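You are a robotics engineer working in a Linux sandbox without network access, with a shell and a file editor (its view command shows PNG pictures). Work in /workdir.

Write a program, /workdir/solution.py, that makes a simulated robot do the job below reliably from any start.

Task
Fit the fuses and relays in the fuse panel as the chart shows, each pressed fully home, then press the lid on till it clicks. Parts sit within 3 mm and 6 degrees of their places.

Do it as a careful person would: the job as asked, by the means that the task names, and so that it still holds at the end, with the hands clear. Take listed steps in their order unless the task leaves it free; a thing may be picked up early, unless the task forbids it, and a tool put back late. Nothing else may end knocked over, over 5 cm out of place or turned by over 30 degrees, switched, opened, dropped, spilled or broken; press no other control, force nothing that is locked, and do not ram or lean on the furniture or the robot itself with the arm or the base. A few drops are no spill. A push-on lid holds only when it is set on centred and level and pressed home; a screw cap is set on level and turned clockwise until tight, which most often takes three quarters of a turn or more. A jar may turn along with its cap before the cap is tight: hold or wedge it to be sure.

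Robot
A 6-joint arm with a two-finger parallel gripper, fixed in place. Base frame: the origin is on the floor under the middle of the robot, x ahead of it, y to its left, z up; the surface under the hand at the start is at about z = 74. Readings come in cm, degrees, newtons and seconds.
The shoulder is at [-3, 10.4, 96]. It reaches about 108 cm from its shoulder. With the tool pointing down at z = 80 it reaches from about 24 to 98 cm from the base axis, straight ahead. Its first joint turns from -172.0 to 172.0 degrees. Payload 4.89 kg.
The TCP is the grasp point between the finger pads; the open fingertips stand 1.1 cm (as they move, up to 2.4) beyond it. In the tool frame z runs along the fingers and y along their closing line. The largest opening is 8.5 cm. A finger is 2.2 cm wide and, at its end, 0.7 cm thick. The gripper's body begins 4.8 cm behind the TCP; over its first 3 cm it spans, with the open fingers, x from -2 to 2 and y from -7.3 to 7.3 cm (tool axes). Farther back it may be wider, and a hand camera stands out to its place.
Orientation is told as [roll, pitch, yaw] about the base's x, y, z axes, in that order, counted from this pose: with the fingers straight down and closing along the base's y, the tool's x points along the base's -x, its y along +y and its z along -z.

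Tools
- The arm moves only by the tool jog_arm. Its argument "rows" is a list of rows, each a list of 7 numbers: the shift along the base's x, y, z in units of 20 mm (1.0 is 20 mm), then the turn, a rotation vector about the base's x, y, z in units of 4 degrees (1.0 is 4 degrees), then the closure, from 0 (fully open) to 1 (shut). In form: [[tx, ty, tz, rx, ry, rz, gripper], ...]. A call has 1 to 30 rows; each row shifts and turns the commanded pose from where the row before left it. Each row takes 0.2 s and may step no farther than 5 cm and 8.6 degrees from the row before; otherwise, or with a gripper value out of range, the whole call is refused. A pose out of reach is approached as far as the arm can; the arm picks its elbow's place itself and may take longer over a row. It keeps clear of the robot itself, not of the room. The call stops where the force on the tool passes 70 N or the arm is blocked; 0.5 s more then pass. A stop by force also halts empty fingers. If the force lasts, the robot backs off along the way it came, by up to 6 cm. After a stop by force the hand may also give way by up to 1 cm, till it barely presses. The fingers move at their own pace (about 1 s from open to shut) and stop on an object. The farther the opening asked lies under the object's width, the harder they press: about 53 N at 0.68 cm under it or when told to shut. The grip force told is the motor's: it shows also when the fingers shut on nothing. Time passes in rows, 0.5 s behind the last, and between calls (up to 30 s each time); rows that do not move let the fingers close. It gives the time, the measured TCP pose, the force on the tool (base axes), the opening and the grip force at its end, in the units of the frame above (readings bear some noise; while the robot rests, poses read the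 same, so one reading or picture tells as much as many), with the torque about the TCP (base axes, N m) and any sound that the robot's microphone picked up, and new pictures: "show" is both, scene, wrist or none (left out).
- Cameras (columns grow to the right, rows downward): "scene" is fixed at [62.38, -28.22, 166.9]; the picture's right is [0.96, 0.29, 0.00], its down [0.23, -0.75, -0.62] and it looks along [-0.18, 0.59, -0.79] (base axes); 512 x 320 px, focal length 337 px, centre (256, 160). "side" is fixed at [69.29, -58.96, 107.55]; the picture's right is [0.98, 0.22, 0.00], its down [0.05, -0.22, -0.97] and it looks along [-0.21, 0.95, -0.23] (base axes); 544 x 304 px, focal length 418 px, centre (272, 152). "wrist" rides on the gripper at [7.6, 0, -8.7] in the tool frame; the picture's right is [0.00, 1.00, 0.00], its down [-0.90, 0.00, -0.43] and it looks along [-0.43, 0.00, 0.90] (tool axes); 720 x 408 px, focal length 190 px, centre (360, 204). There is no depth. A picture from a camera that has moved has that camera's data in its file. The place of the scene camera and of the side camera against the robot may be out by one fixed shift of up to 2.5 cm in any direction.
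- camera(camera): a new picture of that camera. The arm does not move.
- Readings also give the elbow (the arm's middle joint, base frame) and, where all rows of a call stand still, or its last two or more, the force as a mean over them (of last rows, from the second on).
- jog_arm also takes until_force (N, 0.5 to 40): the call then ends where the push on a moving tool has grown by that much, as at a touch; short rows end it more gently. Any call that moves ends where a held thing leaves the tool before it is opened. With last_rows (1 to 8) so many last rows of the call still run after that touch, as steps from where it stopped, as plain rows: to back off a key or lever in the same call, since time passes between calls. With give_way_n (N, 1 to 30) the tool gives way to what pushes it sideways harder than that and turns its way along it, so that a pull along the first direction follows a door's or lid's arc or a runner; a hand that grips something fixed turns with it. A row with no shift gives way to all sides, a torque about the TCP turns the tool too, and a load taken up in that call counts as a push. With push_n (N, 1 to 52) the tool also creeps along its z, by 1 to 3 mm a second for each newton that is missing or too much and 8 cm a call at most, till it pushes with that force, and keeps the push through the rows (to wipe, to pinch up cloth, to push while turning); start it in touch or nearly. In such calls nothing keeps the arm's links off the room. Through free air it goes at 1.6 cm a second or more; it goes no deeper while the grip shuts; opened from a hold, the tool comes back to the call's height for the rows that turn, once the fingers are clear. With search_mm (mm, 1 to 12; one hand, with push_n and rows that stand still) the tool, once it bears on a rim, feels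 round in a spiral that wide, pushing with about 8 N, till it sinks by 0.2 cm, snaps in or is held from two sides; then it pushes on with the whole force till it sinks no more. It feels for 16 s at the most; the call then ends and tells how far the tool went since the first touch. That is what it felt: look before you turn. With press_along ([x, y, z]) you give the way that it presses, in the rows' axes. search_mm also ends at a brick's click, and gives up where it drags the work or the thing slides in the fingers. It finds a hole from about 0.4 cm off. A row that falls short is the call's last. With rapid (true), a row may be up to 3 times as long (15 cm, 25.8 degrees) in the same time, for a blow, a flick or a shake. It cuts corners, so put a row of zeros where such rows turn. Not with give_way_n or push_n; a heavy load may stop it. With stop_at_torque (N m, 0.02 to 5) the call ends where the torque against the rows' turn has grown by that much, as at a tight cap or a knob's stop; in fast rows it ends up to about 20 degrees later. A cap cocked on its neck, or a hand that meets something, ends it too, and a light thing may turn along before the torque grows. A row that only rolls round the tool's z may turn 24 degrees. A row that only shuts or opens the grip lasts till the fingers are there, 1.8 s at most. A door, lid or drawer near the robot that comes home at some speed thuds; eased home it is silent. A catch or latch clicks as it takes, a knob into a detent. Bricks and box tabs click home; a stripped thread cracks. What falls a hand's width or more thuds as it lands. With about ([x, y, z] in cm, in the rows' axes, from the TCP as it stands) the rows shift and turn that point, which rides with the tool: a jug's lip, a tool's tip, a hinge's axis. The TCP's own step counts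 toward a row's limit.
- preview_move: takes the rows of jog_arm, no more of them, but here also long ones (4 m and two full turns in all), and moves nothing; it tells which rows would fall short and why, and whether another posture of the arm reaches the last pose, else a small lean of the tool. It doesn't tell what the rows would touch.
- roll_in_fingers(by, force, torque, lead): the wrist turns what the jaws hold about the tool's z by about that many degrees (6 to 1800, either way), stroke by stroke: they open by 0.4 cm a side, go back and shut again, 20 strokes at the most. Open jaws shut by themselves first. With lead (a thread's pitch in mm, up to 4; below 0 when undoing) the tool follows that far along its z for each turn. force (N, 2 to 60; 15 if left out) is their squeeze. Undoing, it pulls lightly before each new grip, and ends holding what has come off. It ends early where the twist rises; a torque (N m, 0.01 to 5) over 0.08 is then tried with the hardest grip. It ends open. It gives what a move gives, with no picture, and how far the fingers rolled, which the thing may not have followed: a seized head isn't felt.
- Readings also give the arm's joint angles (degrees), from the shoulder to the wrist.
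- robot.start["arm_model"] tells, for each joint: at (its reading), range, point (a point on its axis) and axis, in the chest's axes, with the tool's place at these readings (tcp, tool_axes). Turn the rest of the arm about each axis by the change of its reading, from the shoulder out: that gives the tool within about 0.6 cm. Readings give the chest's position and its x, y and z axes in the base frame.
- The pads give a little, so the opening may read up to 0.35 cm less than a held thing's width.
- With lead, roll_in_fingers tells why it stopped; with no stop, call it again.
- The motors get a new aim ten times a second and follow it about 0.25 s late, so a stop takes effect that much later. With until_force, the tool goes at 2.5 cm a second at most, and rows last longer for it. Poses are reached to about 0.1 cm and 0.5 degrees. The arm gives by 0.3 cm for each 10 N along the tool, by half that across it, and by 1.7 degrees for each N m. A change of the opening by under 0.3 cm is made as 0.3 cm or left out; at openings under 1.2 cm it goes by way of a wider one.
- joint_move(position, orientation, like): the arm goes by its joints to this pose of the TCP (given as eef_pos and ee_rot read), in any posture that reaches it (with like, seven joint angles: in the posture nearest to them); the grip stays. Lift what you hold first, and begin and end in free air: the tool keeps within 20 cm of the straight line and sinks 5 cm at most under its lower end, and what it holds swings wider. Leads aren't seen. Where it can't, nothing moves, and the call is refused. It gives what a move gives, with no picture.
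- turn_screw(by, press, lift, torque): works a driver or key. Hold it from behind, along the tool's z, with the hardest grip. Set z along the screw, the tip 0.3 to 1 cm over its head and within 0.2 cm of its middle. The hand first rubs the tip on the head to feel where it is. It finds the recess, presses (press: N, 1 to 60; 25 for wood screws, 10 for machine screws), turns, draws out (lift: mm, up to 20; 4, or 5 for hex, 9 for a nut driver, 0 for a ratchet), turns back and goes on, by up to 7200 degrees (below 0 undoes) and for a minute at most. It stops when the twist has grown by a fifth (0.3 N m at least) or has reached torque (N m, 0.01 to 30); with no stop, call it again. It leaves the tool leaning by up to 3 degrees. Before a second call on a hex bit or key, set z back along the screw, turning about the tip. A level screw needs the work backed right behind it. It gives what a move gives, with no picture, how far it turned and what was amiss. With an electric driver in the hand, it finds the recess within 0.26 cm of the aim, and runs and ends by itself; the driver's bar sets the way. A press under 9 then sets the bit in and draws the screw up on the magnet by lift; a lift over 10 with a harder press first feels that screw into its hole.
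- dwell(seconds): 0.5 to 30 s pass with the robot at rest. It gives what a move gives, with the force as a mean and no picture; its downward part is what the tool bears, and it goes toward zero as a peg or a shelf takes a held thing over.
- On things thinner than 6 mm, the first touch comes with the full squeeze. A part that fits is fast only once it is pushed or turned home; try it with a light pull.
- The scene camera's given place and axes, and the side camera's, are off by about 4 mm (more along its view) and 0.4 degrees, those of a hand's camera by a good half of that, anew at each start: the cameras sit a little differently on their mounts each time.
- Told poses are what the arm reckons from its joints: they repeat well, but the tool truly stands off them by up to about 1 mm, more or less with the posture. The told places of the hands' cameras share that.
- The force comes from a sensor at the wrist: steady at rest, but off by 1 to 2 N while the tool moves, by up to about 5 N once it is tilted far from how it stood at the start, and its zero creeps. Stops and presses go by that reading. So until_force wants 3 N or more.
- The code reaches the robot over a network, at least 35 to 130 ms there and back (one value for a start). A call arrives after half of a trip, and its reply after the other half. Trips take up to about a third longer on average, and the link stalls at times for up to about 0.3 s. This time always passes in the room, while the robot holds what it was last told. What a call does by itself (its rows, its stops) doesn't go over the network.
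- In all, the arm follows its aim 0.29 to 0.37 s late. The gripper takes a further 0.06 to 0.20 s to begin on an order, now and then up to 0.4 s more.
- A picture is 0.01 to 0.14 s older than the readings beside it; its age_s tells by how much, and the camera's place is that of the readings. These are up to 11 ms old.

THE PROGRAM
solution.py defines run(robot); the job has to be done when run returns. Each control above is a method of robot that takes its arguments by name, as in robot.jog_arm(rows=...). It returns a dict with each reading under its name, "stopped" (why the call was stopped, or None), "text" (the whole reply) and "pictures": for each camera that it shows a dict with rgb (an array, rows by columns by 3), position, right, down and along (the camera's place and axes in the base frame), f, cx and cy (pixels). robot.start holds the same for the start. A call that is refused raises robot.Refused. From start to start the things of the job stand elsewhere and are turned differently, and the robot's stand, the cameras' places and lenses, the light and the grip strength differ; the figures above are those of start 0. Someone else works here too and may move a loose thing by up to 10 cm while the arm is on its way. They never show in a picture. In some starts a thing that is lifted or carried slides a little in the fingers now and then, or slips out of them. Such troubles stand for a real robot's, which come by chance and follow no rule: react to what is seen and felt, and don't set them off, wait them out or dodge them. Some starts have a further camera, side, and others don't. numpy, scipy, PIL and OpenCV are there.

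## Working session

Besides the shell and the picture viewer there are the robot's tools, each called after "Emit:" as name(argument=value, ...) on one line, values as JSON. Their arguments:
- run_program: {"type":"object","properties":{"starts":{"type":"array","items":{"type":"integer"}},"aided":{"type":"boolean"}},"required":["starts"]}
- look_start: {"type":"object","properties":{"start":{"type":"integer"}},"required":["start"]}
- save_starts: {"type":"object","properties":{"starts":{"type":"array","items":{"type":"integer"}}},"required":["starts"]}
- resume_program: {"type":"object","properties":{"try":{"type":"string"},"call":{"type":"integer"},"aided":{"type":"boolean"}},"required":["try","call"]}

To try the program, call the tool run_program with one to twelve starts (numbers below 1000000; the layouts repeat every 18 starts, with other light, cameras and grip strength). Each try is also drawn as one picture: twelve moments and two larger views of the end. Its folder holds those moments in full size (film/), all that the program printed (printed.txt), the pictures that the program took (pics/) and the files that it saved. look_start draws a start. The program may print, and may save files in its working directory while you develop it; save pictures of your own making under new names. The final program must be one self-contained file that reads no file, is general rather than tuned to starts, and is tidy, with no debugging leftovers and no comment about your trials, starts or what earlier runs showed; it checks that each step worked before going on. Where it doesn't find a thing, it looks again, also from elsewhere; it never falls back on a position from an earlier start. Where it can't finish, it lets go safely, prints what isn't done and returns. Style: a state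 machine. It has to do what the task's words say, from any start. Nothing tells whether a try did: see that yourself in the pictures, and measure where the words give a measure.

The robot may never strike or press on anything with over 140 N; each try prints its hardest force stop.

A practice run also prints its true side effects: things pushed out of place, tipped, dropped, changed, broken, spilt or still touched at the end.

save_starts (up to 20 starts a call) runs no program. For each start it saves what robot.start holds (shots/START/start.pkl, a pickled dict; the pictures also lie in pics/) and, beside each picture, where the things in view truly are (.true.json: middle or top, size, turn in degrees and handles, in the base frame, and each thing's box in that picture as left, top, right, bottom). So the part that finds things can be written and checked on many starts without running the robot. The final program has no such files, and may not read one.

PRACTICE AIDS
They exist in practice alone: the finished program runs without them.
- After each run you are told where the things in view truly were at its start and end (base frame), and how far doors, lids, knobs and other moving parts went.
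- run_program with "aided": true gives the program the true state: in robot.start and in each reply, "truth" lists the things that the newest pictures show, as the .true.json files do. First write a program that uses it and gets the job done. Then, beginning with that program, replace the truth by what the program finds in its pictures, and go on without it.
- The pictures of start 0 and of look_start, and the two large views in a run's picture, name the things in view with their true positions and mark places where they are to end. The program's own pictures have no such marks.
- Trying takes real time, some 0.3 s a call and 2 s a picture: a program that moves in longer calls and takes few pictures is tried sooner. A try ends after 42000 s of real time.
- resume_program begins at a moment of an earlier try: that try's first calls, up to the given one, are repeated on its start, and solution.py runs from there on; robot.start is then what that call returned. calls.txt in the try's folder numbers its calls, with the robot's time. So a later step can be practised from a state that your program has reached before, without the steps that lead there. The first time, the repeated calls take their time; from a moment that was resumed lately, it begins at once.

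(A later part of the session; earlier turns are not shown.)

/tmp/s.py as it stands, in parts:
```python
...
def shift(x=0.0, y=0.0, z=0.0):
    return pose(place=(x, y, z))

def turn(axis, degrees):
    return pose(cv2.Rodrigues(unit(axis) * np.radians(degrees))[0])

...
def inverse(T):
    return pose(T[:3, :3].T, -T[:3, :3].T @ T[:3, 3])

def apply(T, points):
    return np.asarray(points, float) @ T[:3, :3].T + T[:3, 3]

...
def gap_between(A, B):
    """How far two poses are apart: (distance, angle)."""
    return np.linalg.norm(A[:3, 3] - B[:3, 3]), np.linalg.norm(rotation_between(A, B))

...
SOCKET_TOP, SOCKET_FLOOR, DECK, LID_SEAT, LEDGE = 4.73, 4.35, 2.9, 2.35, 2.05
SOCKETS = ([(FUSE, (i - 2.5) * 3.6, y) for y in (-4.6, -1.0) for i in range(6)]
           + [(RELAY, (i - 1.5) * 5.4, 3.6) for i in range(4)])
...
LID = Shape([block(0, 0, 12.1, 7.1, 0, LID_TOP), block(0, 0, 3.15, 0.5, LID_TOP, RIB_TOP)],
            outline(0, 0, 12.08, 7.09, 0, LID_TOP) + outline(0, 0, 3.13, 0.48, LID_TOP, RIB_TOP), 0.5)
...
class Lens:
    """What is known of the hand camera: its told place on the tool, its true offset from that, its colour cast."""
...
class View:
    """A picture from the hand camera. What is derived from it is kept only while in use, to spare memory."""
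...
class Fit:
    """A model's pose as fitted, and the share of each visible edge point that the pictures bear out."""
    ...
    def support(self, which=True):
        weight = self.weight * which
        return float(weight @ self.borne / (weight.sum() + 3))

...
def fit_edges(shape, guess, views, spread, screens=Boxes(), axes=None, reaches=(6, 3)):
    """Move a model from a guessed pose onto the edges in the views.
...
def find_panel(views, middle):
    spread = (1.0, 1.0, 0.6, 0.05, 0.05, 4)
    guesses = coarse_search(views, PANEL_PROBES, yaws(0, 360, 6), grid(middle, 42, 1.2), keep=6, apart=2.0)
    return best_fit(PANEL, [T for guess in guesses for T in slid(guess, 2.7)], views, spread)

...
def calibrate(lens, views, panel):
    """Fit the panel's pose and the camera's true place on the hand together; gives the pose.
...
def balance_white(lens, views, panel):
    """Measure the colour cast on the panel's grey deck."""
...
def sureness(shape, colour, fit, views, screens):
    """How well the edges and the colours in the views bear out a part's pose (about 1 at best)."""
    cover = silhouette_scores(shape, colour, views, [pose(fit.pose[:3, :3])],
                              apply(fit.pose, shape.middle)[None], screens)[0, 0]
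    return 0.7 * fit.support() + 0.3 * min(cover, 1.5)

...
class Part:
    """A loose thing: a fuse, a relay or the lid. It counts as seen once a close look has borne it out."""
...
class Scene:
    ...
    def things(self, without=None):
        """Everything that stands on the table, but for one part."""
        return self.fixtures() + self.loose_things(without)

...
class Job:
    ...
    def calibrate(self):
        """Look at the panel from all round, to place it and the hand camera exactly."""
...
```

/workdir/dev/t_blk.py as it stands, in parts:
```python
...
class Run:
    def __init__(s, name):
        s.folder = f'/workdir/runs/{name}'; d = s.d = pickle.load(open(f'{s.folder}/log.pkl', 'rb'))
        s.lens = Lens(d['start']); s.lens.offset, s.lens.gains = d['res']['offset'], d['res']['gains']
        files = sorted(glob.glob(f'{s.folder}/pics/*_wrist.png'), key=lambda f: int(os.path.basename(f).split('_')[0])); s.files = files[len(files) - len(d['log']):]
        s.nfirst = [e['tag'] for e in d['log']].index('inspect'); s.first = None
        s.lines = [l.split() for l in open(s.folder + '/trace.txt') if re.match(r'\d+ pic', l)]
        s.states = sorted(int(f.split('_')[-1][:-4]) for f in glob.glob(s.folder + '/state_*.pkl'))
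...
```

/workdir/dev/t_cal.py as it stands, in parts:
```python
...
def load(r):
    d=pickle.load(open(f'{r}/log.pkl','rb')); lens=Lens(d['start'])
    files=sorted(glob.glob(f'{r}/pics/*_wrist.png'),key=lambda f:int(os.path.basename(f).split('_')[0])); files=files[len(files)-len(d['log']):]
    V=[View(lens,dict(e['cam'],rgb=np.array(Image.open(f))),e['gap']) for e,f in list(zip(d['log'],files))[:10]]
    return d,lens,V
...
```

Emit:
run_program(starts=[100,101,102,103,104,105,106,107,108,109], aided=false)

```text
start 100: the program ran to its end; ended at 2044 s after 812 calls; force stops 0; side effects: none; picture: runs/023_start100/film.png
truly, at the start (base frame, cm): black relay middle [45.4, 28.1, 75.4], turned -44.0 degrees; brown relay middle [39.9, 39.6, 75.4], turned 136.0 degrees; purple relay middle [57.9, 48.2, 75.4], turned 175.0 degrees; white relay middle [32.7, 45.3, 75.4], turned -153.0 degrees; orange fuse middle [61.5, 2.7, 74.4], turned -169.0 degrees; green fuse middle [97.2, 4.4, 74.4], turned 133.0 degrees; blue fuse middle [61.9, 15.2, 74.4], turned 168.0 degrees; yellow fuse middle [104.3, 11.4, 74.4], turned -122.0 degrees; red fuse middle [69.9, -1.4, 74.4], turned -105.0 degrees; green fuse middle [78.5, 24.4, 75.2], turned 123.0 degrees; yellow fuse middle [75.1, 19.0, 74.8], turned -132.0 degrees; red fuse middle [55.1, 25.1, 74.4], turned 173.0 degrees; yellow fuse middle [102.9, 23.1, 74.4], turned 139.0 degrees; orange fuse middle [90.4, 2.6, 74.4], turned -157.0 degrees; green fuse middle [79.8, -1.0, 74.4], turned 110.0 degrees; blue fuse middle [88.2, 25.5, 74.6], turned -69.0 degrees
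truly, at the end (base frame, cm): black relay middle [64.0, 40.8, 79.1], turned -45.0 degrees; brown relay middle [67.8, 37.0, 79.1], turned -45.0 degrees; white relay middle [75.4, 29.4, 79.1], turned -45.0 degrees; orange fuse middle [65.2, 28.0, 78.9], turned -45.0 degrees; green fuse middle [72.8, 25.5, 78.9], turned -45.0 degrees; blue fuse middle [65.2, 33.1, 78.9], turned -45.0 degrees; yellow fuse middle [67.8, 30.5, 78.9], turned -45.0 degrees; red fuse middle [70.3, 28.0, 78.9], turned -45.0 degrees; green fuse middle [67.7, 25.5, 78.9], turned -45.0 degrees; yellow fuse middle [57.6, 35.6, 78.9], turned 135.0 degrees; red fuse middle [60.1, 33.1, 78.9], turned -45.0 degrees; yellow fuse middle [62.7, 30.5, 78.9], turned -45.0 degrees; orange fuse middle [60.1, 38.2, 78.9], turned -45.0 degrees; green fuse middle [62.7, 35.6, 78.9], turned -45.0 degrees; blue fuse middle [70.3, 22.9, 78.9], turned -45.0 degrees; fuse panel lid middle [67.2, 32.5, 79.9], turned -45.0 degrees
All fuses and relays are in their sockets and the lid is on.

start 101: the program ran to its end; ended at 2109 s after 811 calls; force stops 0; side effects: none; picture: runs/023_start101/film.png
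truly, at the start (base frame, cm): black relay middle [61.1, 56.8, 75.4], turned 116.0 degrees; brown relay middle [32.7, 41.3, 75.4], turned 25.0 degrees; purple relay middle [32.3, 49.3, 75.4], turned -149.0 degrees; white relay middle [52.7, 39.5, 76.0], turned 109.0 degrees; orange fuse middle [71.6, -0.2, 74.4], turned 25.0 degrees; green fuse middle [52.1, 27.8, 74.4], turned -128.0 degrees; blue fuse middle [78.6, 36.5, 74.4], turned -102.0 degrees; yellow fuse middle [85.5, 26.3, 74.5], turned 19.0 degrees; red fuse middle [84.2, 33.2, 74.4], turned -78.0 degrees; green fuse middle [105.1, 17.3, 74.4], turned 62.0 degrees; yellow fuse middle [102.5, 6.3, 74.4], turned 127.0 degrees; red fuse middle [95.6, 16.0, 74.5], turned 40.0 degrees; yellow fuse middle [63.6, 17.8, 74.4], turned 163.0 degrees; orange fuse middle [72.2, 43.1, 74.4], turned 117.0 degrees; green fuse middle [92.1, 21.4, 74.7], turned -171.0 degrees; blue fuse middle [79.9, -1.8, 74.4], turned 154.0 degrees
truly, at the end (base frame, cm): black relay middle [64.0, 40.8, 79.1], turned -45.0 degrees; brown relay middle [67.8, 37.0, 79.1], turned -45.0 degrees; purple relay middle [71.6, 33.2, 79.1], turned -45.0 degrees; white relay middle [75.4, 29.4, 79.1], turned -45.0 degrees; orange fuse middle [60.1, 38.2, 78.9], turned -45.0 degrees; green fuse middle [67.8, 25.4, 78.9], turned -45.0 degrees; blue fuse middle [70.3, 22.9, 78.9], turned -45.0 degrees; yellow fuse middle [57.6, 35.6, 78.9], turned -45.0 degrees; red fuse middle [60.1, 33.1, 78.9], turned -45.0 degrees; green fuse middle [72.8, 25.5, 78.9], turned -45.0 degrees; yellow fuse middle [67.8, 30.5, 78.9], turned -45.0 degrees; red fuse middle [70.3, 28.0, 78.9], turned -45.0 degrees; yellow fuse middle [62.7, 30.5, 78.9], turned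 -45.0 degrees; orange fuse middle [65.2, 28.0, 78.9], turned -45.0 degrees; green fuse middle [62.7, 35.6, 78.9], turned -45.0 degrees; blue fuse middle [65.2, 33.1, 78.9], turned -45.0 degrees
All fuses and relays are in their sockets and the lid is on.

start 102: the program ran to its end; ended at 2476 s after 940 calls; force stops 0; side effects: none; picture: runs/023_start102/film.png
truly, at the start (base frame, cm): black relay middle [42.5, 28.5, 75.4], turned 129.0 degrees; brown relay middle [38.1, 14.9, 75.4], turned 37.0 degrees; purple relay middle [26.6, 57.5, 75.4], turned 109.0 degrees; white relay middle [29.7, 32.0, 75.4], turned 154.0 degrees; orange fuse middle [85.5, -4.8, 74.4], turned 1.0 degrees; green fuse middle [63.9, 1.4, 74.4], turned -27.0 degrees; blue fuse middle [72.2, 15.8, 75.0], turned 102.0 degrees; yellow fuse middle [48.8, 17.7, 74.4], turned 133.0 degrees; red fuse middle [87.7, 2.7, 74.4], turned -40.0 degrees; green fuse middle [80.4, 17.5, 74.8], turned -98.0 degrees; yellow fuse middle [73.0, -0.1, 74.8], turned -2.0 degrees; red fuse middle [53.2, 14.8, 74.4], turned -142.0 degrees; yellow fuse middle [67.9, 12.1, 75.1], turned 36.0 degrees; orange fuse middle [71.9, 28.0, 74.4], turned 21.0 degrees; green fuse middle [77.5, 23.5, 74.4], turned 118.0 degrees; blue fuse middle [55.7, 7.2, 74.4], turned -94.0 degrees
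truly, at the end (base frame, cm): black relay middle [56.9, 33.7, 79.1], turned -45.0 degrees; brown relay middle [60.7, 29.9, 79.1], turned -45.0 degrees; purple relay middle [64.6, 26.1, 79.1], turned -45.0 degrees; white relay middle [68.4, 22.3, 79.1], turned -45.0 degrees; orange fuse middle [53.1, 31.1, 78.9], turned 135.0 degrees; green fuse middle [65.8, 18.4, 78.9], turned -45.0 degrees; blue fuse middle [58.1, 26.0, 78.9], turned -45.0 degrees; yellow fuse middle [55.6, 23.5, 78.9], turned 135.0 degrees; red fuse middle [63.2, 20.9, 78.9], turned -45.0 degrees; green fuse middle [55.6, 28.5, 78.9], turned 135.0 degrees; yellow fuse middle [60.7, 23.5, 78.9], turned 135.0 degrees; red fuse middle [53.0, 26.0, 78.9], turned -45.0 degrees; yellow fuse middle [50.5, 28.5, 78.9], turned 135.0 degrees; orange fuse middle [58.1, 20.9, 78.9], turned 135.0 degrees; green fuse middle [60.7, 18.4, 78.9], turned 135.0 degrees; blue fuse middle [63.2, 15.8, 78.9], turned -45.0 degrees
All fuses and relays are in their sockets and the lid is on.

start 103: the program ran to its end; ended at 1992 s after 804 calls; force stops 0; side effects: none; picture: runs/023_start103/film.png
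truly, at the start (base frame, cm): black relay middle [41.8, 33.8, 75.4], turned 139.0 degrees; brown relay middle [39.5, 47.0, 75.4], turned -50.0 degrees; purple relay middle [31.1, 35.7, 75.4], turned 136.0 degrees; white relay middle [27.0, 53.5, 75.4], turned 4.0 degrees; orange fuse middle [47.1, 30.9, 74.4], turned -173.0 degrees; green fuse middle [55.3, 24.4, 74.4], turned -138.0 degrees; blue fuse middle [68.6, 18.5, 74.9], turned -54.0 degrees; yellow fuse middle [75.0, 37.7, 74.4], turned -110.0 degrees; red fuse middle [65.1, 9.4, 74.4], turned -26.0 degrees; green fuse middle [70.6, 35.1, 74.7], turned 71.0 degrees; yellow fuse middle [89.5, 26.4, 74.4], turned 147.0 degrees; red fuse middle [54.4, 31.9, 74.4], turned 19.0 degrees; yellow fuse middle [77.7, 15.4, 74.4], turned 62.0 degrees; orange fuse middle [69.2, 49.2, 74.4], turned 170.0 degrees; green fuse middle [71.7, 43.9, 74.4], turned 95.0 degrees; blue fuse middle [62.2, 54.5, 74.4], turned 89.0 degrees
truly, at the end (base frame, cm): black relay middle [53.4, 51.4, 79.1], turned -45.0 degrees; brown relay middle [57.2, 47.6, 79.1], turned -45.0 degrees; purple relay middle [61.0, 43.8, 79.1], turned -45.0 degrees; white relay middle [64.8, 40.0, 79.1], turned -45.0 degrees; orange fuse middle [49.5, 48.8, 78.9], turned 135.0 degrees; green fuse middle [62.2, 36.1, 78.9], turned 135.0 degrees; blue fuse middle [54.6, 43.7, 78.9], turned -45.0 degrees; yellow fuse middle [46.9, 46.3, 78.9], turned 135.0 degrees; red fuse middle [59.7, 38.6, 78.9], turned 135.0 degrees; green fuse middle [57.1, 36.1, 78.9], turned 135.0 degrees; yellow fuse middle [57.1, 41.2, 78.9], turned 135.0 degrees; red fuse middle [49.5, 43.7, 78.9], turned 135.0 degrees; yellow fuse middle [52.0, 41.2, 78.9], turned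 135.0 degrees; orange fuse middle [54.6, 38.6, 78.9], turned 135.0 degrees; green fuse middle [52.0, 46.3, 78.9], turned -45.0 degrees; fuse panel lid middle [56.6, 43.1, 79.9], turned -45.0 degrees
All fuses and relays are in their sockets and the lid is on.

start 104: the program ran to its end; ended at 2054 s after 806 calls; force stops 0; side effects: none; picture: runs/023_start104/film.png
truly, at the start (base frame, cm): black relay middle [39.6, 15.1, 75.4], turned -84.0 degrees; brown relay middle [24.7, 47.9, 75.4], turned -119.0 degrees; purple relay middle [50.5, 34.1, 75.6], turned 45.0 degrees; white relay middle [45.4, 20.4, 75.4], turned 161.0 degrees; orange fuse middle [91.5, -1.5, 74.4], turned -175.0 degrees; green fuse middle [67.6, 34.7, 74.4], turned 38.0 degrees; blue fuse middle [76.9, 14.4, 75.2], turned 165.0 degrees; yellow fuse middle [89.0, 15.7, 74.4], turned 176.0 degrees; red fuse middle [92.3, 10.5, 74.4], turned 146.0 degrees; green fuse middle [69.7, -10.3, 74.4], turned -165.0 degrees; yellow fuse middle [72.7, 30.3, 74.4], turned -32.0 degrees; red fuse middle [86.1, 11.6, 74.9], turned -133.0 degrees; yellow fuse middle [80.6, 21.1, 74.4], turned 50.0 degrees; orange fuse middle [64.8, -4.7, 74.4], turned 149.0 degrees; green fuse middle [80.9, -10.0, 74.4], turned -115.0 degrees; blue fuse middle [57.4, 13.9, 74.4], turned -174.0 degrees
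truly, at the end (base frame, cm): black relay middle [60.5, 30.2, 79.1], turned -45.0 degrees; brown relay middle [64.3, 26.4, 79.1], turned -45.0 degrees; purple relay middle [68.1, 22.6, 79.1], turned -45.0 degrees; white relay middle [71.9, 18.7, 79.1], turned -45.0 degrees; orange fuse middle [56.6, 27.6, 78.9], turned 135.0 degrees; blue fuse middle [66.8, 12.3, 78.9], turned 135.0 degrees; yellow fuse middle [64.2, 19.9, 78.9], turned 135.0 degrees; red fuse middle [66.8, 17.4, 78.9], turned 135.0 degrees; green fuse middle [59.1, 25.0, 78.9], turned -45.0 degrees; yellow fuse middle [54.0, 25.0, 78.9], turned 135.0 degrees; red fuse middle [56.6, 22.5, 78.9], turned 135.0 degrees; yellow fuse middle [59.1, 19.9, 78.9], turned -45.0 degrees; orange fuse middle [61.7, 17.4, 78.9], turned 135.0 degrees; green fuse middle [69.3, 14.8, 78.9], turned 135.0 degrees; blue fuse middle [61.7, 22.5, 78.9], turned -45.0 degrees; fuse panel lid middle [63.6, 21.9, 79.9], turned -45.0 degrees
All fuses and relays are in their sockets and the lid is on.

start 105: the program ran to its end; ended at 2236 s after 876 calls; force stops 0; side effects: none; picture: runs/023_start105/film.png
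truly, at the start (base frame, cm): black relay middle [25.9, 35.3, 75.4], turned 63.0 degrees; brown relay middle [35.7, 45.7, 75.4], turned 75.0 degrees; purple relay middle [41.1, 23.4, 75.4], turned 63.0 degrees; white relay middle [53.2, 55.5, 75.4], turned -152.0 degrees; orange fuse middle [57.7, 1.2, 74.4], turned -160.0 degrees; green fuse middle [39.8, 34.2, 74.4], turned 84.0 degrees; blue fuse middle [74.5, 11.5, 74.4], turned 54.0 degrees; yellow fuse middle [49.7, 25.0, 74.4], turned -28.0 degrees; red fuse middle [60.4, 20.9, 74.8], turned -138.0 degrees; green fuse middle [73.4, 36.5, 74.4], turned 149.0 degrees; yellow fuse middle [61.4, 49.0, 74.4], turned -6.0 degrees; red fuse middle [66.7, 40.5, 74.4], turned 45.0 degrees; yellow fuse middle [53.0, 20.0, 74.4], turned -96.0 degrees; orange fuse middle [85.4, 25.5, 74.4], turned -66.0 degrees; green fuse middle [52.3, 10.8, 74.4], turned -85.0 degrees; blue fuse middle [80.6, 30.9, 74.4], turned 61.0 degrees
truly, at the end (base frame, cm): black relay middle [49.8, 47.9, 79.1], turned -45.0 degrees; brown relay middle [53.7, 44.1, 79.1], turned -45.0 degrees; purple relay middle [57.5, 40.3, 79.1], turned -45.0 degrees; white relay middle [61.3, 36.4, 79.1], turned -45.0 degrees; orange fuse middle [46.0, 45.2, 78.9], turned 135.0 degrees; green fuse middle [53.6, 32.6, 78.9], turned -45.0 degrees; blue fuse middle [51.1, 40.2, 78.9], turned 135.0 degrees; yellow fuse middle [48.5, 37.6, 78.9], turned 135.0 degrees; red fuse middle [56.2, 35.1, 78.9], turned 135.0 degrees; green fuse middle [48.5, 42.7, 78.9], turned 135.0 degrees; yellow fuse middle [53.6, 37.6, 78.9], turned 135.0 degrees; orange fuse middle [51.0, 35.1, 78.9], turned 135.0 degrees; green fuse middle [58.7, 32.5, 78.9], turned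 135.0 degrees; blue fuse middle [56.2, 30.0, 78.9], turned 135.0 degrees; fuse panel lid middle [53.0, 39.6, 79.9], turned -45.0 degrees; chart middle [78.5, 53.6, 87.3], turned -43.0 degrees
All fuses and relays are in their sockets and the lid is on.

start 106: the program ran to its end; ended at 2001 s after 788 calls; force stops 0; side effects: none; picture: runs/023_start106/film.png
truly, at the start (base frame, cm): black relay middle [48.6, 23.5, 75.4], turned 41.0 degrees; brown relay middle [53.3, 49.5, 75.4], turned -22.0 degrees; purple relay middle [36.3, 37.4, 75.4], turned -103.0 degrees; white relay middle [29.3, 64.2, 75.4], turned -102.0 degrees; orange fuse middle [58.2, 11.0, 74.4], turned -82.0 degrees; green fuse middle [59.9, 17.8, 74.4], turned 148.0 degrees; blue fuse middle [62.5, 6.5, 74.4], turned 56.0 degrees; yellow fuse middle [66.8, 12.5, 74.8], turned -178.0 degrees; red fuse middle [74.9, 5.0, 74.9], turned -75.0 degrees; green fuse middle [82.1, -6.4, 74.4], turned 15.0 degrees; yellow fuse middle [68.5, 2.3, 74.4], turned -9.0 degrees; red fuse middle [93.0, 6.1, 74.4], turned -156.0 degrees; yellow fuse middle [71.7, 14.5, 74.7], turned 176.0 degrees; orange fuse middle [75.9, 32.8, 74.4], turned -36.0 degrees; green fuse middle [84.0, 20.8, 74.8], turned -61.0 degrees; blue fuse middle [81.0, 29.2, 74.4], turned -156.0 degrees
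truly, at the end (base frame, cm): black relay middle [60.5, 37.3, 79.1], turned -45.0 degrees; brown relay middle [64.3, 33.5, 79.2], turned -45.0 degrees; purple relay middle [68.1, 29.6, 79.1], turned -45.0 degrees; white relay middle [71.9, 25.8, 79.2], turned -44.0 degrees; orange fuse middle [56.6, 34.7, 78.9], turned 135.0 degrees; green fuse middle [64.2, 21.9, 78.9], turned -45.0 degrees; blue fuse middle [61.6, 29.6, 78.9], turned 135.0 degrees; yellow fuse middle [54.0, 32.1, 78.9], turned 135.0 degrees; red fuse middle [56.5, 29.6, 78.9], turned -45.0 degrees; green fuse middle [69.3, 22.0, 78.9], turned 135.0 degrees; yellow fuse middle [64.2, 27.0, 78.9], turned 135.0 degrees; red fuse middle [66.8, 24.5, 78.9], turned -45.0 degrees; yellow fuse middle [59.1, 27.0, 78.9], turned -45.0 degrees; orange fuse middle [61.7, 24.5, 78.9], turned -45.0 degrees; green fuse middle [59.1, 32.1, 78.9], turned 135.0 degrees; blue fuse middle [66.8, 19.4, 78.9], turned 135.0 degrees
All fuses and relays are in their sockets and the lid is on.

start 107: the program ran to its end; ended at 2042 s after 800 calls; force stops 0; side effects: none; picture: runs/023_start107/film.png
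truly, at the start (base frame, cm): black relay middle [12.4, 44.0, 75.4], turned 114.0 degrees; brown relay middle [40.1, 26.4, 75.4], turned -88.0 degrees; purple relay middle [12.6, 61.4, 75.4], turned 178.0 degrees; white relay middle [28.2, 37.6, 75.4], turned -156.0 degrees; orange fuse middle [81.4, 16.8, 74.4], turned 67.0 degrees; green fuse middle [63.1, 36.7, 74.4], turned -115.0 degrees; blue fuse middle [57.9, 4.7, 74.4], turned -172.0 degrees; yellow fuse middle [77.1, 19.8, 74.9], turned 47.0 degrees; red fuse middle [58.1, 44.3, 74.4], turned 42.0 degrees; green fuse middle [48.6, 13.9, 74.4], turned 65.0 degrees; yellow fuse middle [58.8, 21.9, 74.4], turned -155.0 degrees; red fuse middle [69.5, 32.8, 74.4], turned 8.0 degrees; yellow fuse middle [65.6, 7.5, 74.8], turned 58.0 degrees; orange fuse middle [72.5, 3.8, 74.4], turned -75.0 degrees; green fuse middle [41.4, 16.5, 74.4], turned 23.0 degrees; blue fuse middle [52.2, 19.1, 74.4], turned -18.0 degrees
truly, at the end (base frame, cm): black relay middle [46.3, 44.3, 79.1], turned -45.0 degrees; brown relay middle [50.1, 40.5, 79.1], turned -45.0 degrees; purple relay middle [53.9, 36.7, 79.1], turned -45.0 degrees; white relay middle [57.8, 32.9, 79.1], turned -45.0 degrees; orange fuse middle [47.5, 31.5, 78.9], turned -45.0 degrees; green fuse middle [50.1, 29.0, 78.9], turned 135.0 degrees; blue fuse middle [47.5, 36.6, 78.9], turned 135.0 degrees; yellow fuse middle [44.9, 34.1, 78.9], turned 135.0 degrees; red fuse middle [42.4, 36.6, 78.9], turned 135.0 degrees; green fuse middle [45.0, 39.2, 78.9], turned 135.0 degrees; yellow fuse middle [39.9, 39.2, 78.9], turned -45.0 degrees; red fuse middle [52.6, 31.6, 78.9], turned -45.0 degrees; yellow fuse middle [50.1, 34.1, 78.9], turned 135.0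 degrees; orange fuse middle [42.4, 41.7, 78.9], turned -45.0 degrees; green fuse middle [55.2, 29.0, 78.9], turned 135.0 degrees; blue fuse middle [52.6, 26.5, 78.9], turned 135.0 degrees
All fuses and relays are in their sockets and the lid is on.

start 108: the program ran to its end; ended at 2290 s after 908 calls; force stops 0; side effects: none; picture: runs/023_start108/film.png
truly, at the start (base frame, cm): black relay middle [17.3, 53.8, 75.4], turned 133.0 degrees; brown relay middle [35.3, 46.4, 75.7], turned -135.0 degrees; purple relay middle [26.9, 41.4, 75.4], turned 84.0 degrees; white relay middle [20.1, 70.4, 75.4], turned 176.0 degrees; orange fuse middle [54.1, 53.8, 74.4], turned 18.0 degrees; green fuse middle [80.8, 25.1, 74.7], turned 104.0 degrees; blue fuse middle [41.7, 16.0, 74.4], turned 151.0 degrees; yellow fuse middle [51.4, 17.0, 74.4], turned -61.0 degrees; red fuse middle [88.2, 26.2, 74.4], turned 39.0 degrees; green fuse middle [43.4, 35.6, 74.4], turned 18.0 degrees; yellow fuse middle [77.8, 30.9, 74.4], turned -134.0 degrees; red fuse middle [63.8, 29.1, 74.8], turned 45.0 degrees; yellow fuse middle [71.2, 32.5, 74.5], turned -132.0 degrees; orange fuse middle [66.4, 13.2, 74.7], turned 9.0 degrees; green fuse middle [79.2, 12.6, 74.4], turned -103.0 degrees; blue fuse middle [80.2, 9.6, 74.4], turned 77.0 degrees
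truly, at the end (base frame, cm): black relay middle [49.8, 47.9, 79.1], turned -45.0 degrees; brown relay middle [53.7, 44.1, 79.1], turned -45.0 degrees; purple relay middle [57.5, 40.2, 79.1], turned -45.0 degrees; white relay middle [61.3, 36.4, 79.1], turned -45.0 degrees; orange fuse middle [51.1, 35.1, 78.9], turned 135.0 degrees; green fuse middle [48.5, 42.7, 78.9], turned 135.0 degrees; blue fuse middle [56.1, 30.0, 78.9], turned -45.0 degrees; yellow fuse middle [53.6, 37.6, 78.9], turned 135.0 degrees; red fuse middle [56.1, 35.1, 78.9], turned -45.0 degrees; green fuse middle [53.6, 32.5, 78.9], turned 135.0 degrees; yellow fuse middle [48.5, 37.6, 78.9], turned 135.0 degrees; red fuse middle [46.0, 40.2, 78.9], turned 135.0 degrees; yellow fuse middle [43.4, 42.7, 78.9], turned -45.0 degrees; orange fuse middle [46.0, 45.2, 78.9], turned 135.0 degrees; green fuse middle [58.7, 32.6, 78.9], turned 135.0 degrees; blue fuse middle [51.1, 40.2, 78.9], turned -45.0 degrees
All fuses and relays are in their sockets and the lid is on.

start 109: the program ran to its end; ended at 1935 s after 782 calls; force stops 0; side effects: none; picture: runs/023_start109/film.png
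truly, at the start (base frame, cm): black relay middle [52.8, 47.2, 75.4], turned -5.0 degrees; brown relay middle [35.4, 21.7, 75.4], turned -78.0 degrees; purple relay middle [25.5, 55.7, 75.7], turned 105.0 degrees; white relay middle [30.5, 29.6, 75.4], turned 134.0 degrees; orange fuse middle [81.0, 22.5, 74.4], turned -148.0 degrees; green fuse middle [60.3, -3.3, 74.4], turned -16.0 degrees; blue fuse middle [78.4, 19.3, 74.8], turned -137.0 degrees; yellow fuse middle [87.8, 18.4, 74.4], turned 126.0 degrees; red fuse middle [67.5, -2.0, 74.4], turned -81.0 degrees; green fuse middle [84.0, 5.2, 74.4], turned -46.0 degrees; yellow fuse middle [66.5, 16.9, 74.7], turned 31.0 degrees; red fuse middle [42.7, 25.8, 74.4], turned 168.0 degrees; yellow fuse middle [74.8, 28.8, 74.4], turned -131.0 degrees; orange fuse middle [51.6, 5.3, 74.4], turned 38.0 degrees; green fuse middle [55.7, 14.0, 74.4], turned -85.0 degrees; blue fuse middle [46.6, 18.2, 74.4], turned 44.0 degrees
truly, at the end (base frame, cm): black relay middle [53.4, 37.3, 79.1], turned -45.0 degrees; brown relay middle [57.2, 33.5, 79.1], turned -45.0 degrees; purple relay middle [61.0, 29.6, 79.1], turned -45.0 degrees; white relay middle [64.8, 25.8, 79.1], turned -45.0 degrees; orange fuse middle [54.6, 24.5, 78.9], turned -45.0 degrees; green fuse middle [52.1, 32.1, 78.9], turned 135.0 degrees; blue fuse middle [54.6, 29.5, 78.9], turned 135.0 degrees; yellow fuse middle [57.2, 27.0, 78.9], turned 135.0 degrees; red fuse middle [59.7, 24.5, 78.9], turned 135.0 degrees; green fuse middle [62.2, 21.9, 78.9], turned 135.0 degrees; yellow fuse middle [47.0, 32.1, 78.9], turned 135.0 degrees; red fuse middle [49.5, 29.5, 78.9], turned 135.0 degrees; yellow fuse middle [52.1, 27.0, 78.9], turned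 -45.0 degrees; orange fuse middle [49.5, 34.6, 78.9], turned 135.0 degrees; green fuse middle [57.1, 21.9, 78.9], turned -45.0 degrees; blue fuse middle [59.7, 19.4, 78.9], turned 135.0 degrees
All fuses and relays are in their sockets and the lid is on.
```

```bash
cd /workdir && cmp solution.py final_a.py && ls -a runs/023_start100 runs/023_start100/film | tr '\n' ' ' && cat runs/023_start100/pics/010_wrist.json | tr -d ' \n' | cut -c1-400; echo; cat > dev/t_end.py <<'P'
import glob,sys,os,cv2,numpy as np,json
rows=[];rows2=[]
for r in sorted(glob.glob(f'/workdir/runs/{sys.argv[1]}_*')):
    fs=sorted(glob.glob(r+'/pics/*_wrist.png'),key=lambda f:int(os.path.basename(f).split('_')[0]))
    def get(k,x0,x1,y0,y1,w):
        im=cv2.imread(fs[k])[y0:y1,x0:x1]; im=cv2.resize(im,(w,int(w*im.shape[0]/im.shape[1])),interpolation=cv2.INTER_CUBIC)
        cv2.putText(im,r[-3:]+' #%d'%k,(3,16),0,0.55,(0,0,0),3); cv2.putText(im,r[-3:]+' #%d'%k,(3,16),0,0.55,(255,255,255),1); return im
    rows.append(get(-7,190,620,20,300,480)); rows2.append(get(-1,200,520,60,268,480))
for name,R in (('a',rows),('b',rows2)):
    while len(R)%3: R.append(R[0]*0)
    cv2.imwrite(f'/workdir/v/{name}.png',np.vstack([np.hstack(R[k:k+3]) for k in range(0,len(R),3)]))
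P
python3 dev/t_end.py 023
```

```text
runs/023_start100: . .. calls.txt film film.png pics printed.txt solution.py  runs/023_start100/film: . .. 00_0s.png 01_68s.png 02_147s.png 03_250s.png 04_349s.png 05_491s.png 06_679s.png 07_941s.png 08_1220s.png 09_1509s.png 10_1766s.png 11_2044s.png {"position":[81.11,18.15,92.68],"right":[-0.7088,-0.7054,-0.0001],"down":[-0.4486,0.4505,0.7719],"along":[-0.5444,0.5472,-0.6358],"f":190.2,"cx":360.0,"cy":204.0,"age_s":0.017}
```

View /workdir/v/a.png

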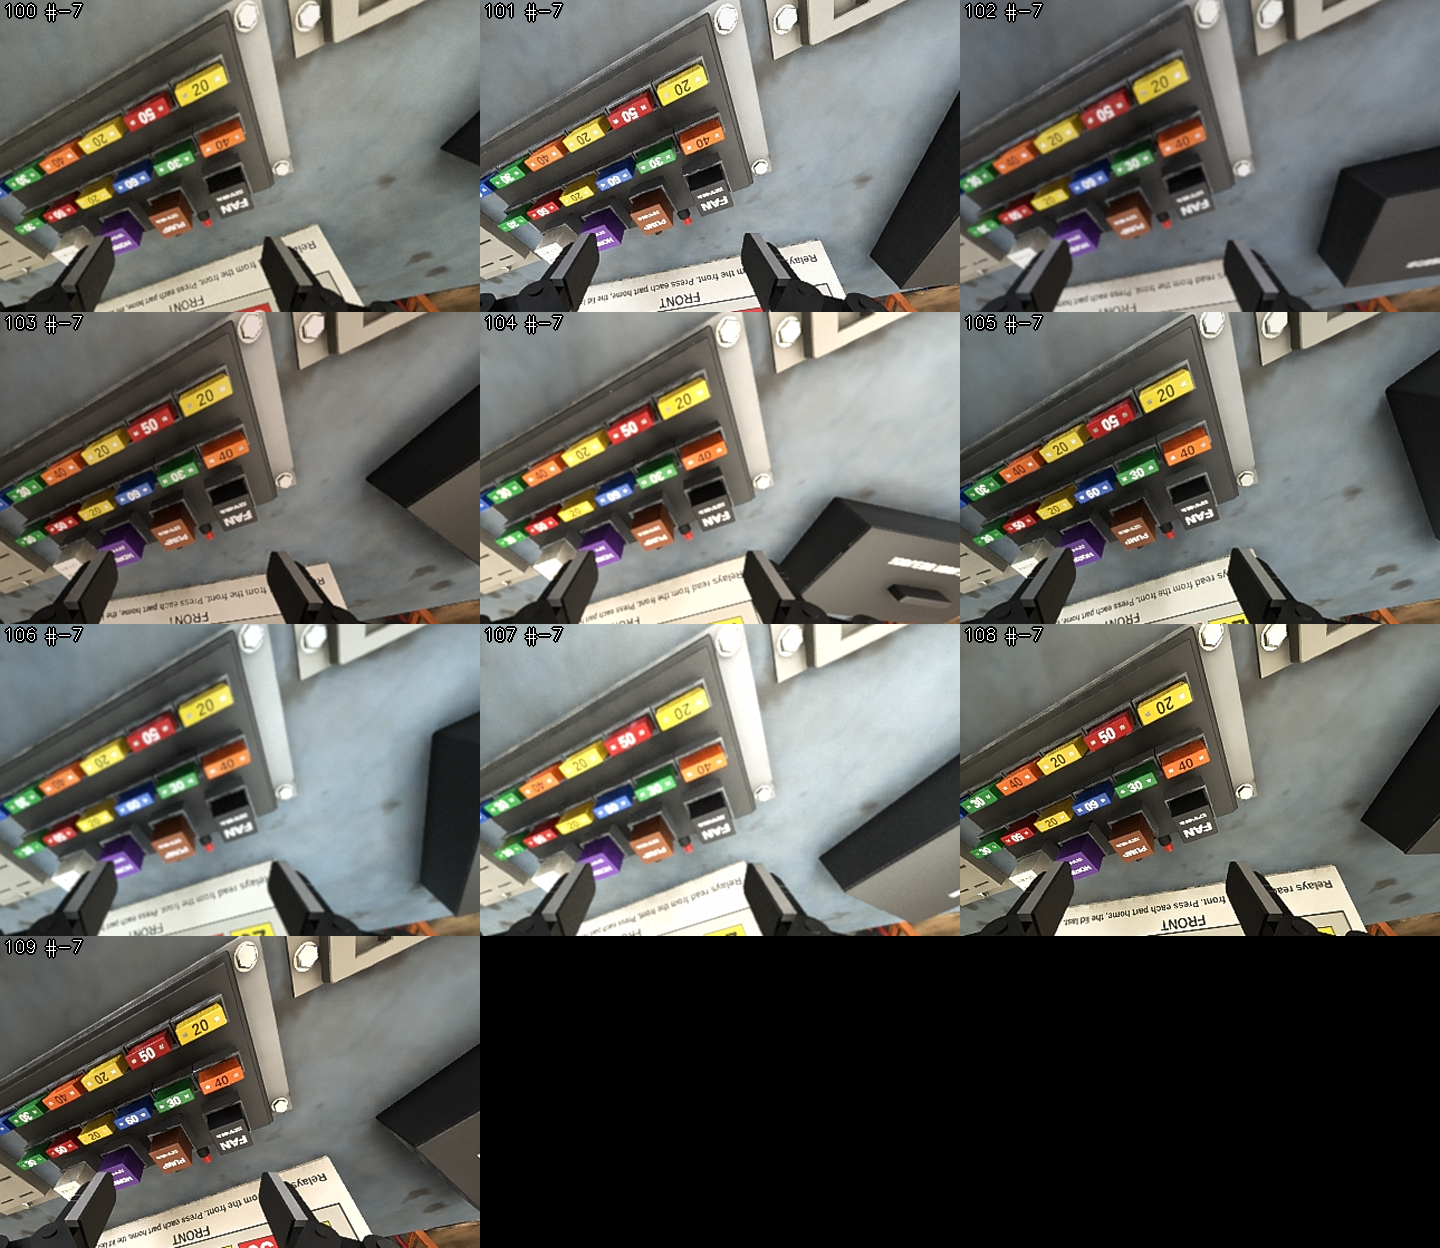

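View /workdir/v/b.png

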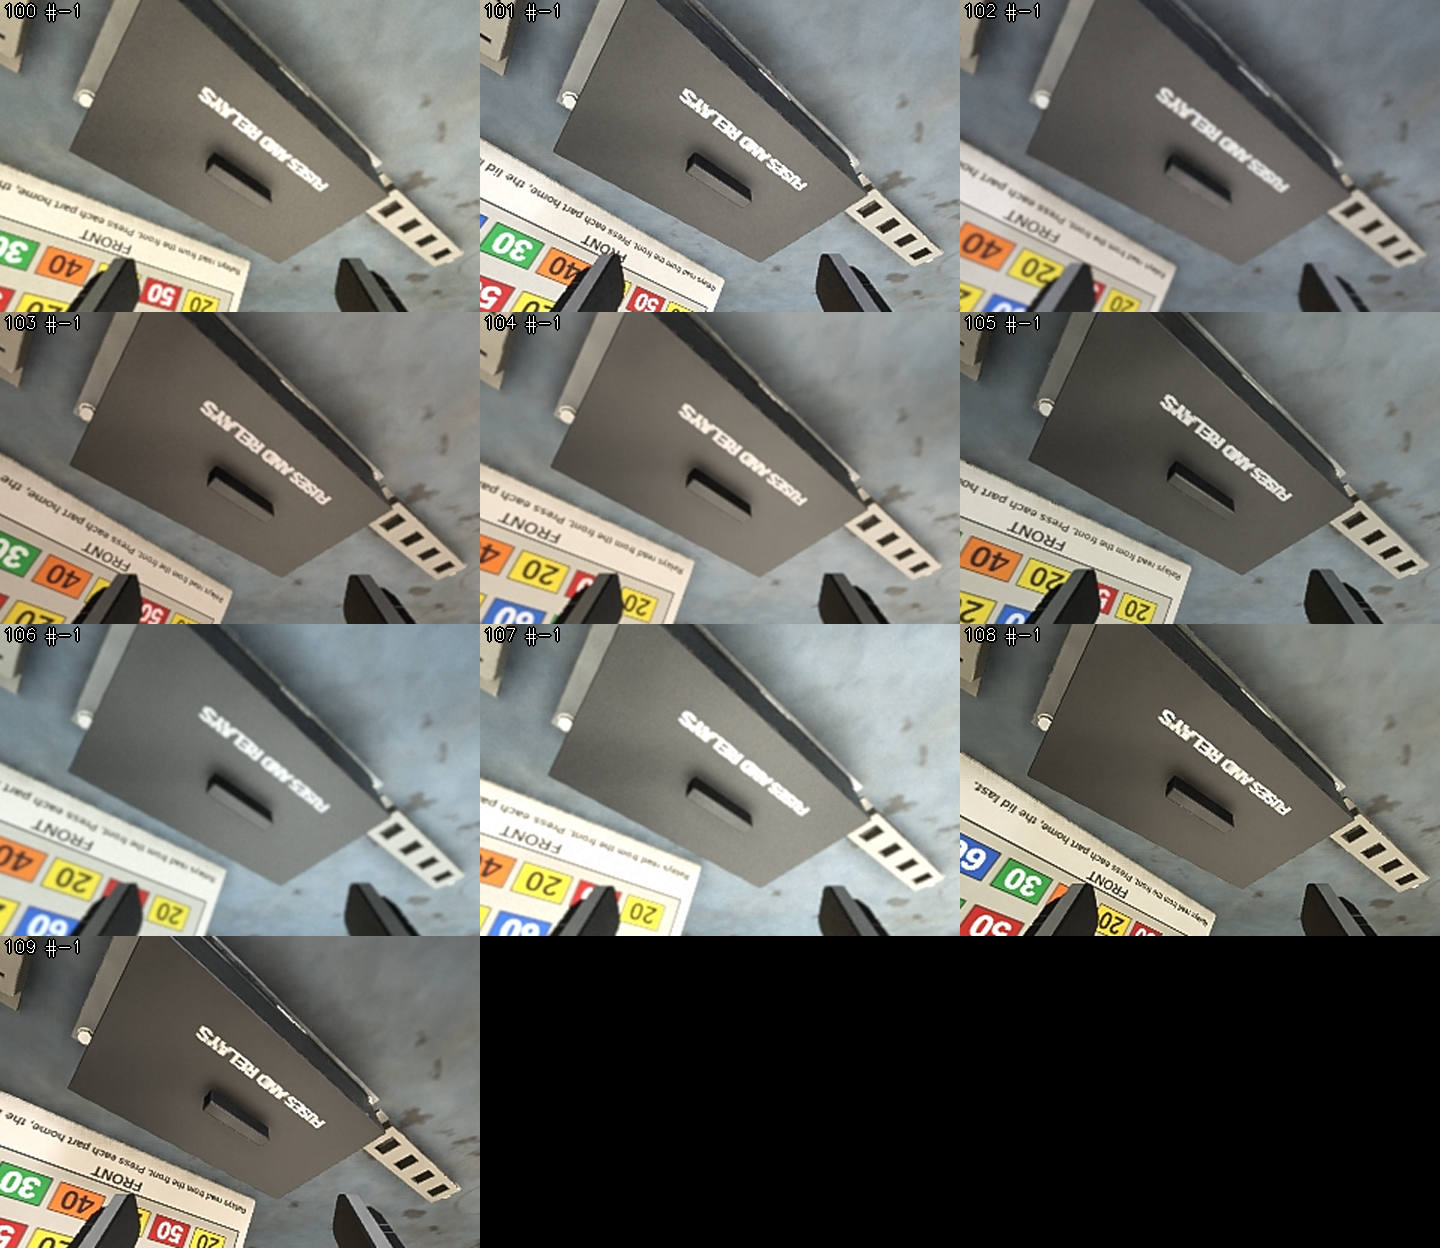

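```bash
cd /workdir/dev && cat > t_verify.py <<'P'
from lib import *
start=pickle.load(open('/workdir/runs/021_start46/log.pkl','rb'))['start']
WANT='yellow red yellow orange green blue orange green blue yellow red green black brown purple white'.split()
for r in sorted(glob.glob(f'/workdir/runs/{sys.argv[1]}*')):
    fs=sorted(glob.glob(r+'/pics/*_wrist.png'),key=lambda f:int(os.path.basename(f).split('_')[0]))
    cams=[json.load(open(f[:-3]+'json')) for f in fs]; lens=Lens(start)
    V=lambda k: View(lens,dict(cams[k],rgb=np.array(Image.open(fs[k]).convert('RGB'))),8.5)
    foot=np.r_[-3,10.4,74]
    p=find_panel([V(k) for k in (1,2,3)],foot+apply(turn(Z,25),(62,0,0))).pose
    cal=[V(k) for k in range(4,11)]; p=calibrate(lens,cal,p); balance_white(lens,cal,p)
    seat=p@shift(z=LID_SEAT); last=[V(-2),V(-1)]
    f=max((fit_edges(LID,shift(z=up)@seat,last,(0.4,0.4,0.4,2,2,2),reaches=(5,3)) for up in (0,0.3,0.6)),key=Fit.support)
    H=np.array([c['position'][2]-74 for c in cams]); tilt=np.array([np.degrees(np.arccos(-c['along'][2])) for c in cams])
    here=np.array([apply(inverse(p),c['position']) for c in cams])
    ref=[k for k in range(len(fs)-30,len(fs)-1) if abs(H[k]-H[k+1])<0.3 and 18.5<H[k]<21.5 and here[k,0]>3 and here[k+1,0]<-3]
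    k0=ref[-1] if ref else len(fs)-8
    chk=[V(k0),V(k0+1)]; sc=Scene(); sc.panel=p
    sc.parts=[Part(SOCKETS[k][0],WANT[k],sc.seat(k)) for k in range(16)]; E=[]
    for part in sc.parts:
        scr=sc.things(part)
        g=max((fit_edges(part.shape,shift(z=up)@part.pose,chk,(0.15,0.15,0.2,3,3,3),scr,reaches=(3,)) for up in (0,0.3,0.6)),key=lambda g:sureness(part.shape,part.colour,g,chk,scr))
        E.append((np.linalg.norm(apply(g.pose,part.shape.middle)-part.middle),gap_between(g.pose,part.pose)[1],sureness(part.shape,part.colour,g,chk,scr)))
    E=np.array(E)
    high=[k for k in range(21,k0) if H[k]>22.5]
    print(r[-3:],'pics',len(fs),'check',k0-len(fs),'lid',(inverse(seat)@f.pose)[:3,3],'%.1f deg sup %.2f'%(gap_between(seat,f.pose)[1],f.support()),'| parts max %.2f cm (#%d) %.1f deg min sure %.2f'%(E[:,0].max(),E[:,0].argmax(),E[:,1].max(),E[:,2].min()),'| high views',high,flush=True)
P
OMP_NUM_THREADS=1 python3 t_verify.py 023_
```

```text
100 pics 183 check -8 lid [ 0.04 -0.08 -0.05] 0.8 deg sup 0.76 | parts max 0.27 cm (#3) 1.7 deg min sure 0.61 | high views []
101 pics 180 check -8 lid [ 0.04 -0.1   0.03] 0.8 deg sup 0.84 | parts max 0.21 cm (#5) 1.5 deg min sure 0.62 | high views []
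102 pics 222 check -8 lid [ 0.01 -0.01 -0.08] 0.0 deg sup 0.67 | parts max 0.38 cm (#0) 3.5 deg min sure 0.53 | high views [35, 36, 37, 49, 50, 51, 84, 85, 86, 110, 111, 112]
103 pics 181 check -8 lid [ 0.03 -0.1  -0.02] 0.7 deg sup 0.78 | parts max 0.17 cm (#5) 2.9 deg min sure 0.55 | high views []
104 pics 184 check -8 lid [ 0.03 -0.08 -0.03] 0.7 deg sup 0.77 | parts max 0.36 cm (#0) 4.2 deg min sure 0.60 | high views []
105 pics 212 check -8 lid [ 0.04 -0.11  0.01] 0.8 deg sup 0.79 | parts max 0.07 cm (#12) 1.7 deg min sure 0.57 | high views [63, 64, 65, 66, 67, 89, 90, 91, 110, 111, 112, 129, 130, 131, 165, 166, 167, 168, 169, 173, 175, 176]
106 pics 178 check -8 lid [ 0.01 -0.19  0.03] 1.4 deg sup 0.71 | parts max 0.46 cm (#0) 3.6 deg min sure 0.55 | high views []
107 pics 183 check -8 lid [ 0.03 -0.03 -0.05] 0.3 deg sup 0.78 | parts max 0.09 cm (#15) 2.9 deg min sure 0.56 | high views [144, 145, 146]
108 pics 211 check -8 lid [ 0.04 -0.09  0.02] 0.7 deg sup 0.82 | parts max 0.20 cm (#2) 2.5 deg min sure 0.60 | high views [21, 22, 23, 68, 69, 70, 82, 83, 84, 172, 173, 174]
109 pics 181 check -8 lid [ 0.02 -0.06 -0.04] 0.3 deg sup 0.82 | parts max 0.24 cm (#0) 1.5 deg min sure 0.63 | high views [65, 66, 67]
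```

```bash
cd /workdir/dev && sed -i "s/'| high views',high,flush=True)/'| high views',high,flush=True)\n    if len(sys.argv)>2: print('   ',[(int(k),E[int(k),:2].round(2)) for k in sys.argv[2:]])/" t_verify.py && for a in "100 14" "103 5" "104 4" "105 0 1"; do set -- $a; s=$1; shift; OMP_NUM_THREADS=1 python3 t_verify.py 023_start$s $@ | tail -1; done; cat > t_seq.py <<'P'
import glob,sys,os,cv2,numpy as np
rows=[]
for a in sys.argv[2:]:
    s,k=a.split(':'); k=int(k)
    fs=sorted(glob.glob(f'/workdir/runs/{sys.argv[1]}_start{s}/pics/*_wrist.png'),key=lambda f:int(os.path.basename(f).split('_')[0]))
    row=[]
    for j in (k-3,k-2,k-1,k+1):
        im=cv2.imread(fs[j])[110:370,180:540].copy()
        cv2.putText(im,f'{s} #{j}',(3,16),0,0.55,(0,0,0),3); cv2.putText(im,f'{s} #{j}',(3,16),0,0.55,(255,255,255),1); row.append(cv2.resize(im,None,fx=0.8,fy=0.8,interpolation=cv2.INTER_AREA))
    rows.append(np.hstack(row))
cv2.imwrite('/workdir/v/a.png',np.vstack(rows[:8]))
if rows[8:]: cv2.imwrite('/workdir/v/b.png',np.vstack(rows[8:]))
P
python3 t_seq.py 023 102:35 102:49 102:84 102:110 108:21 108:68 108:82 108:172 105:63 105:89 105:110 105:129 105:165 105:173 107:144 109:65
```

```text
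    [(14, array([0.04, 0.7 ]))]
    [(5, array([0.17, 2.95]))]
    [(4, array([0.04, 1.44]))]
    [(0, array([0.02, 0.87])), (1, array([0.02, 0.98]))]
```

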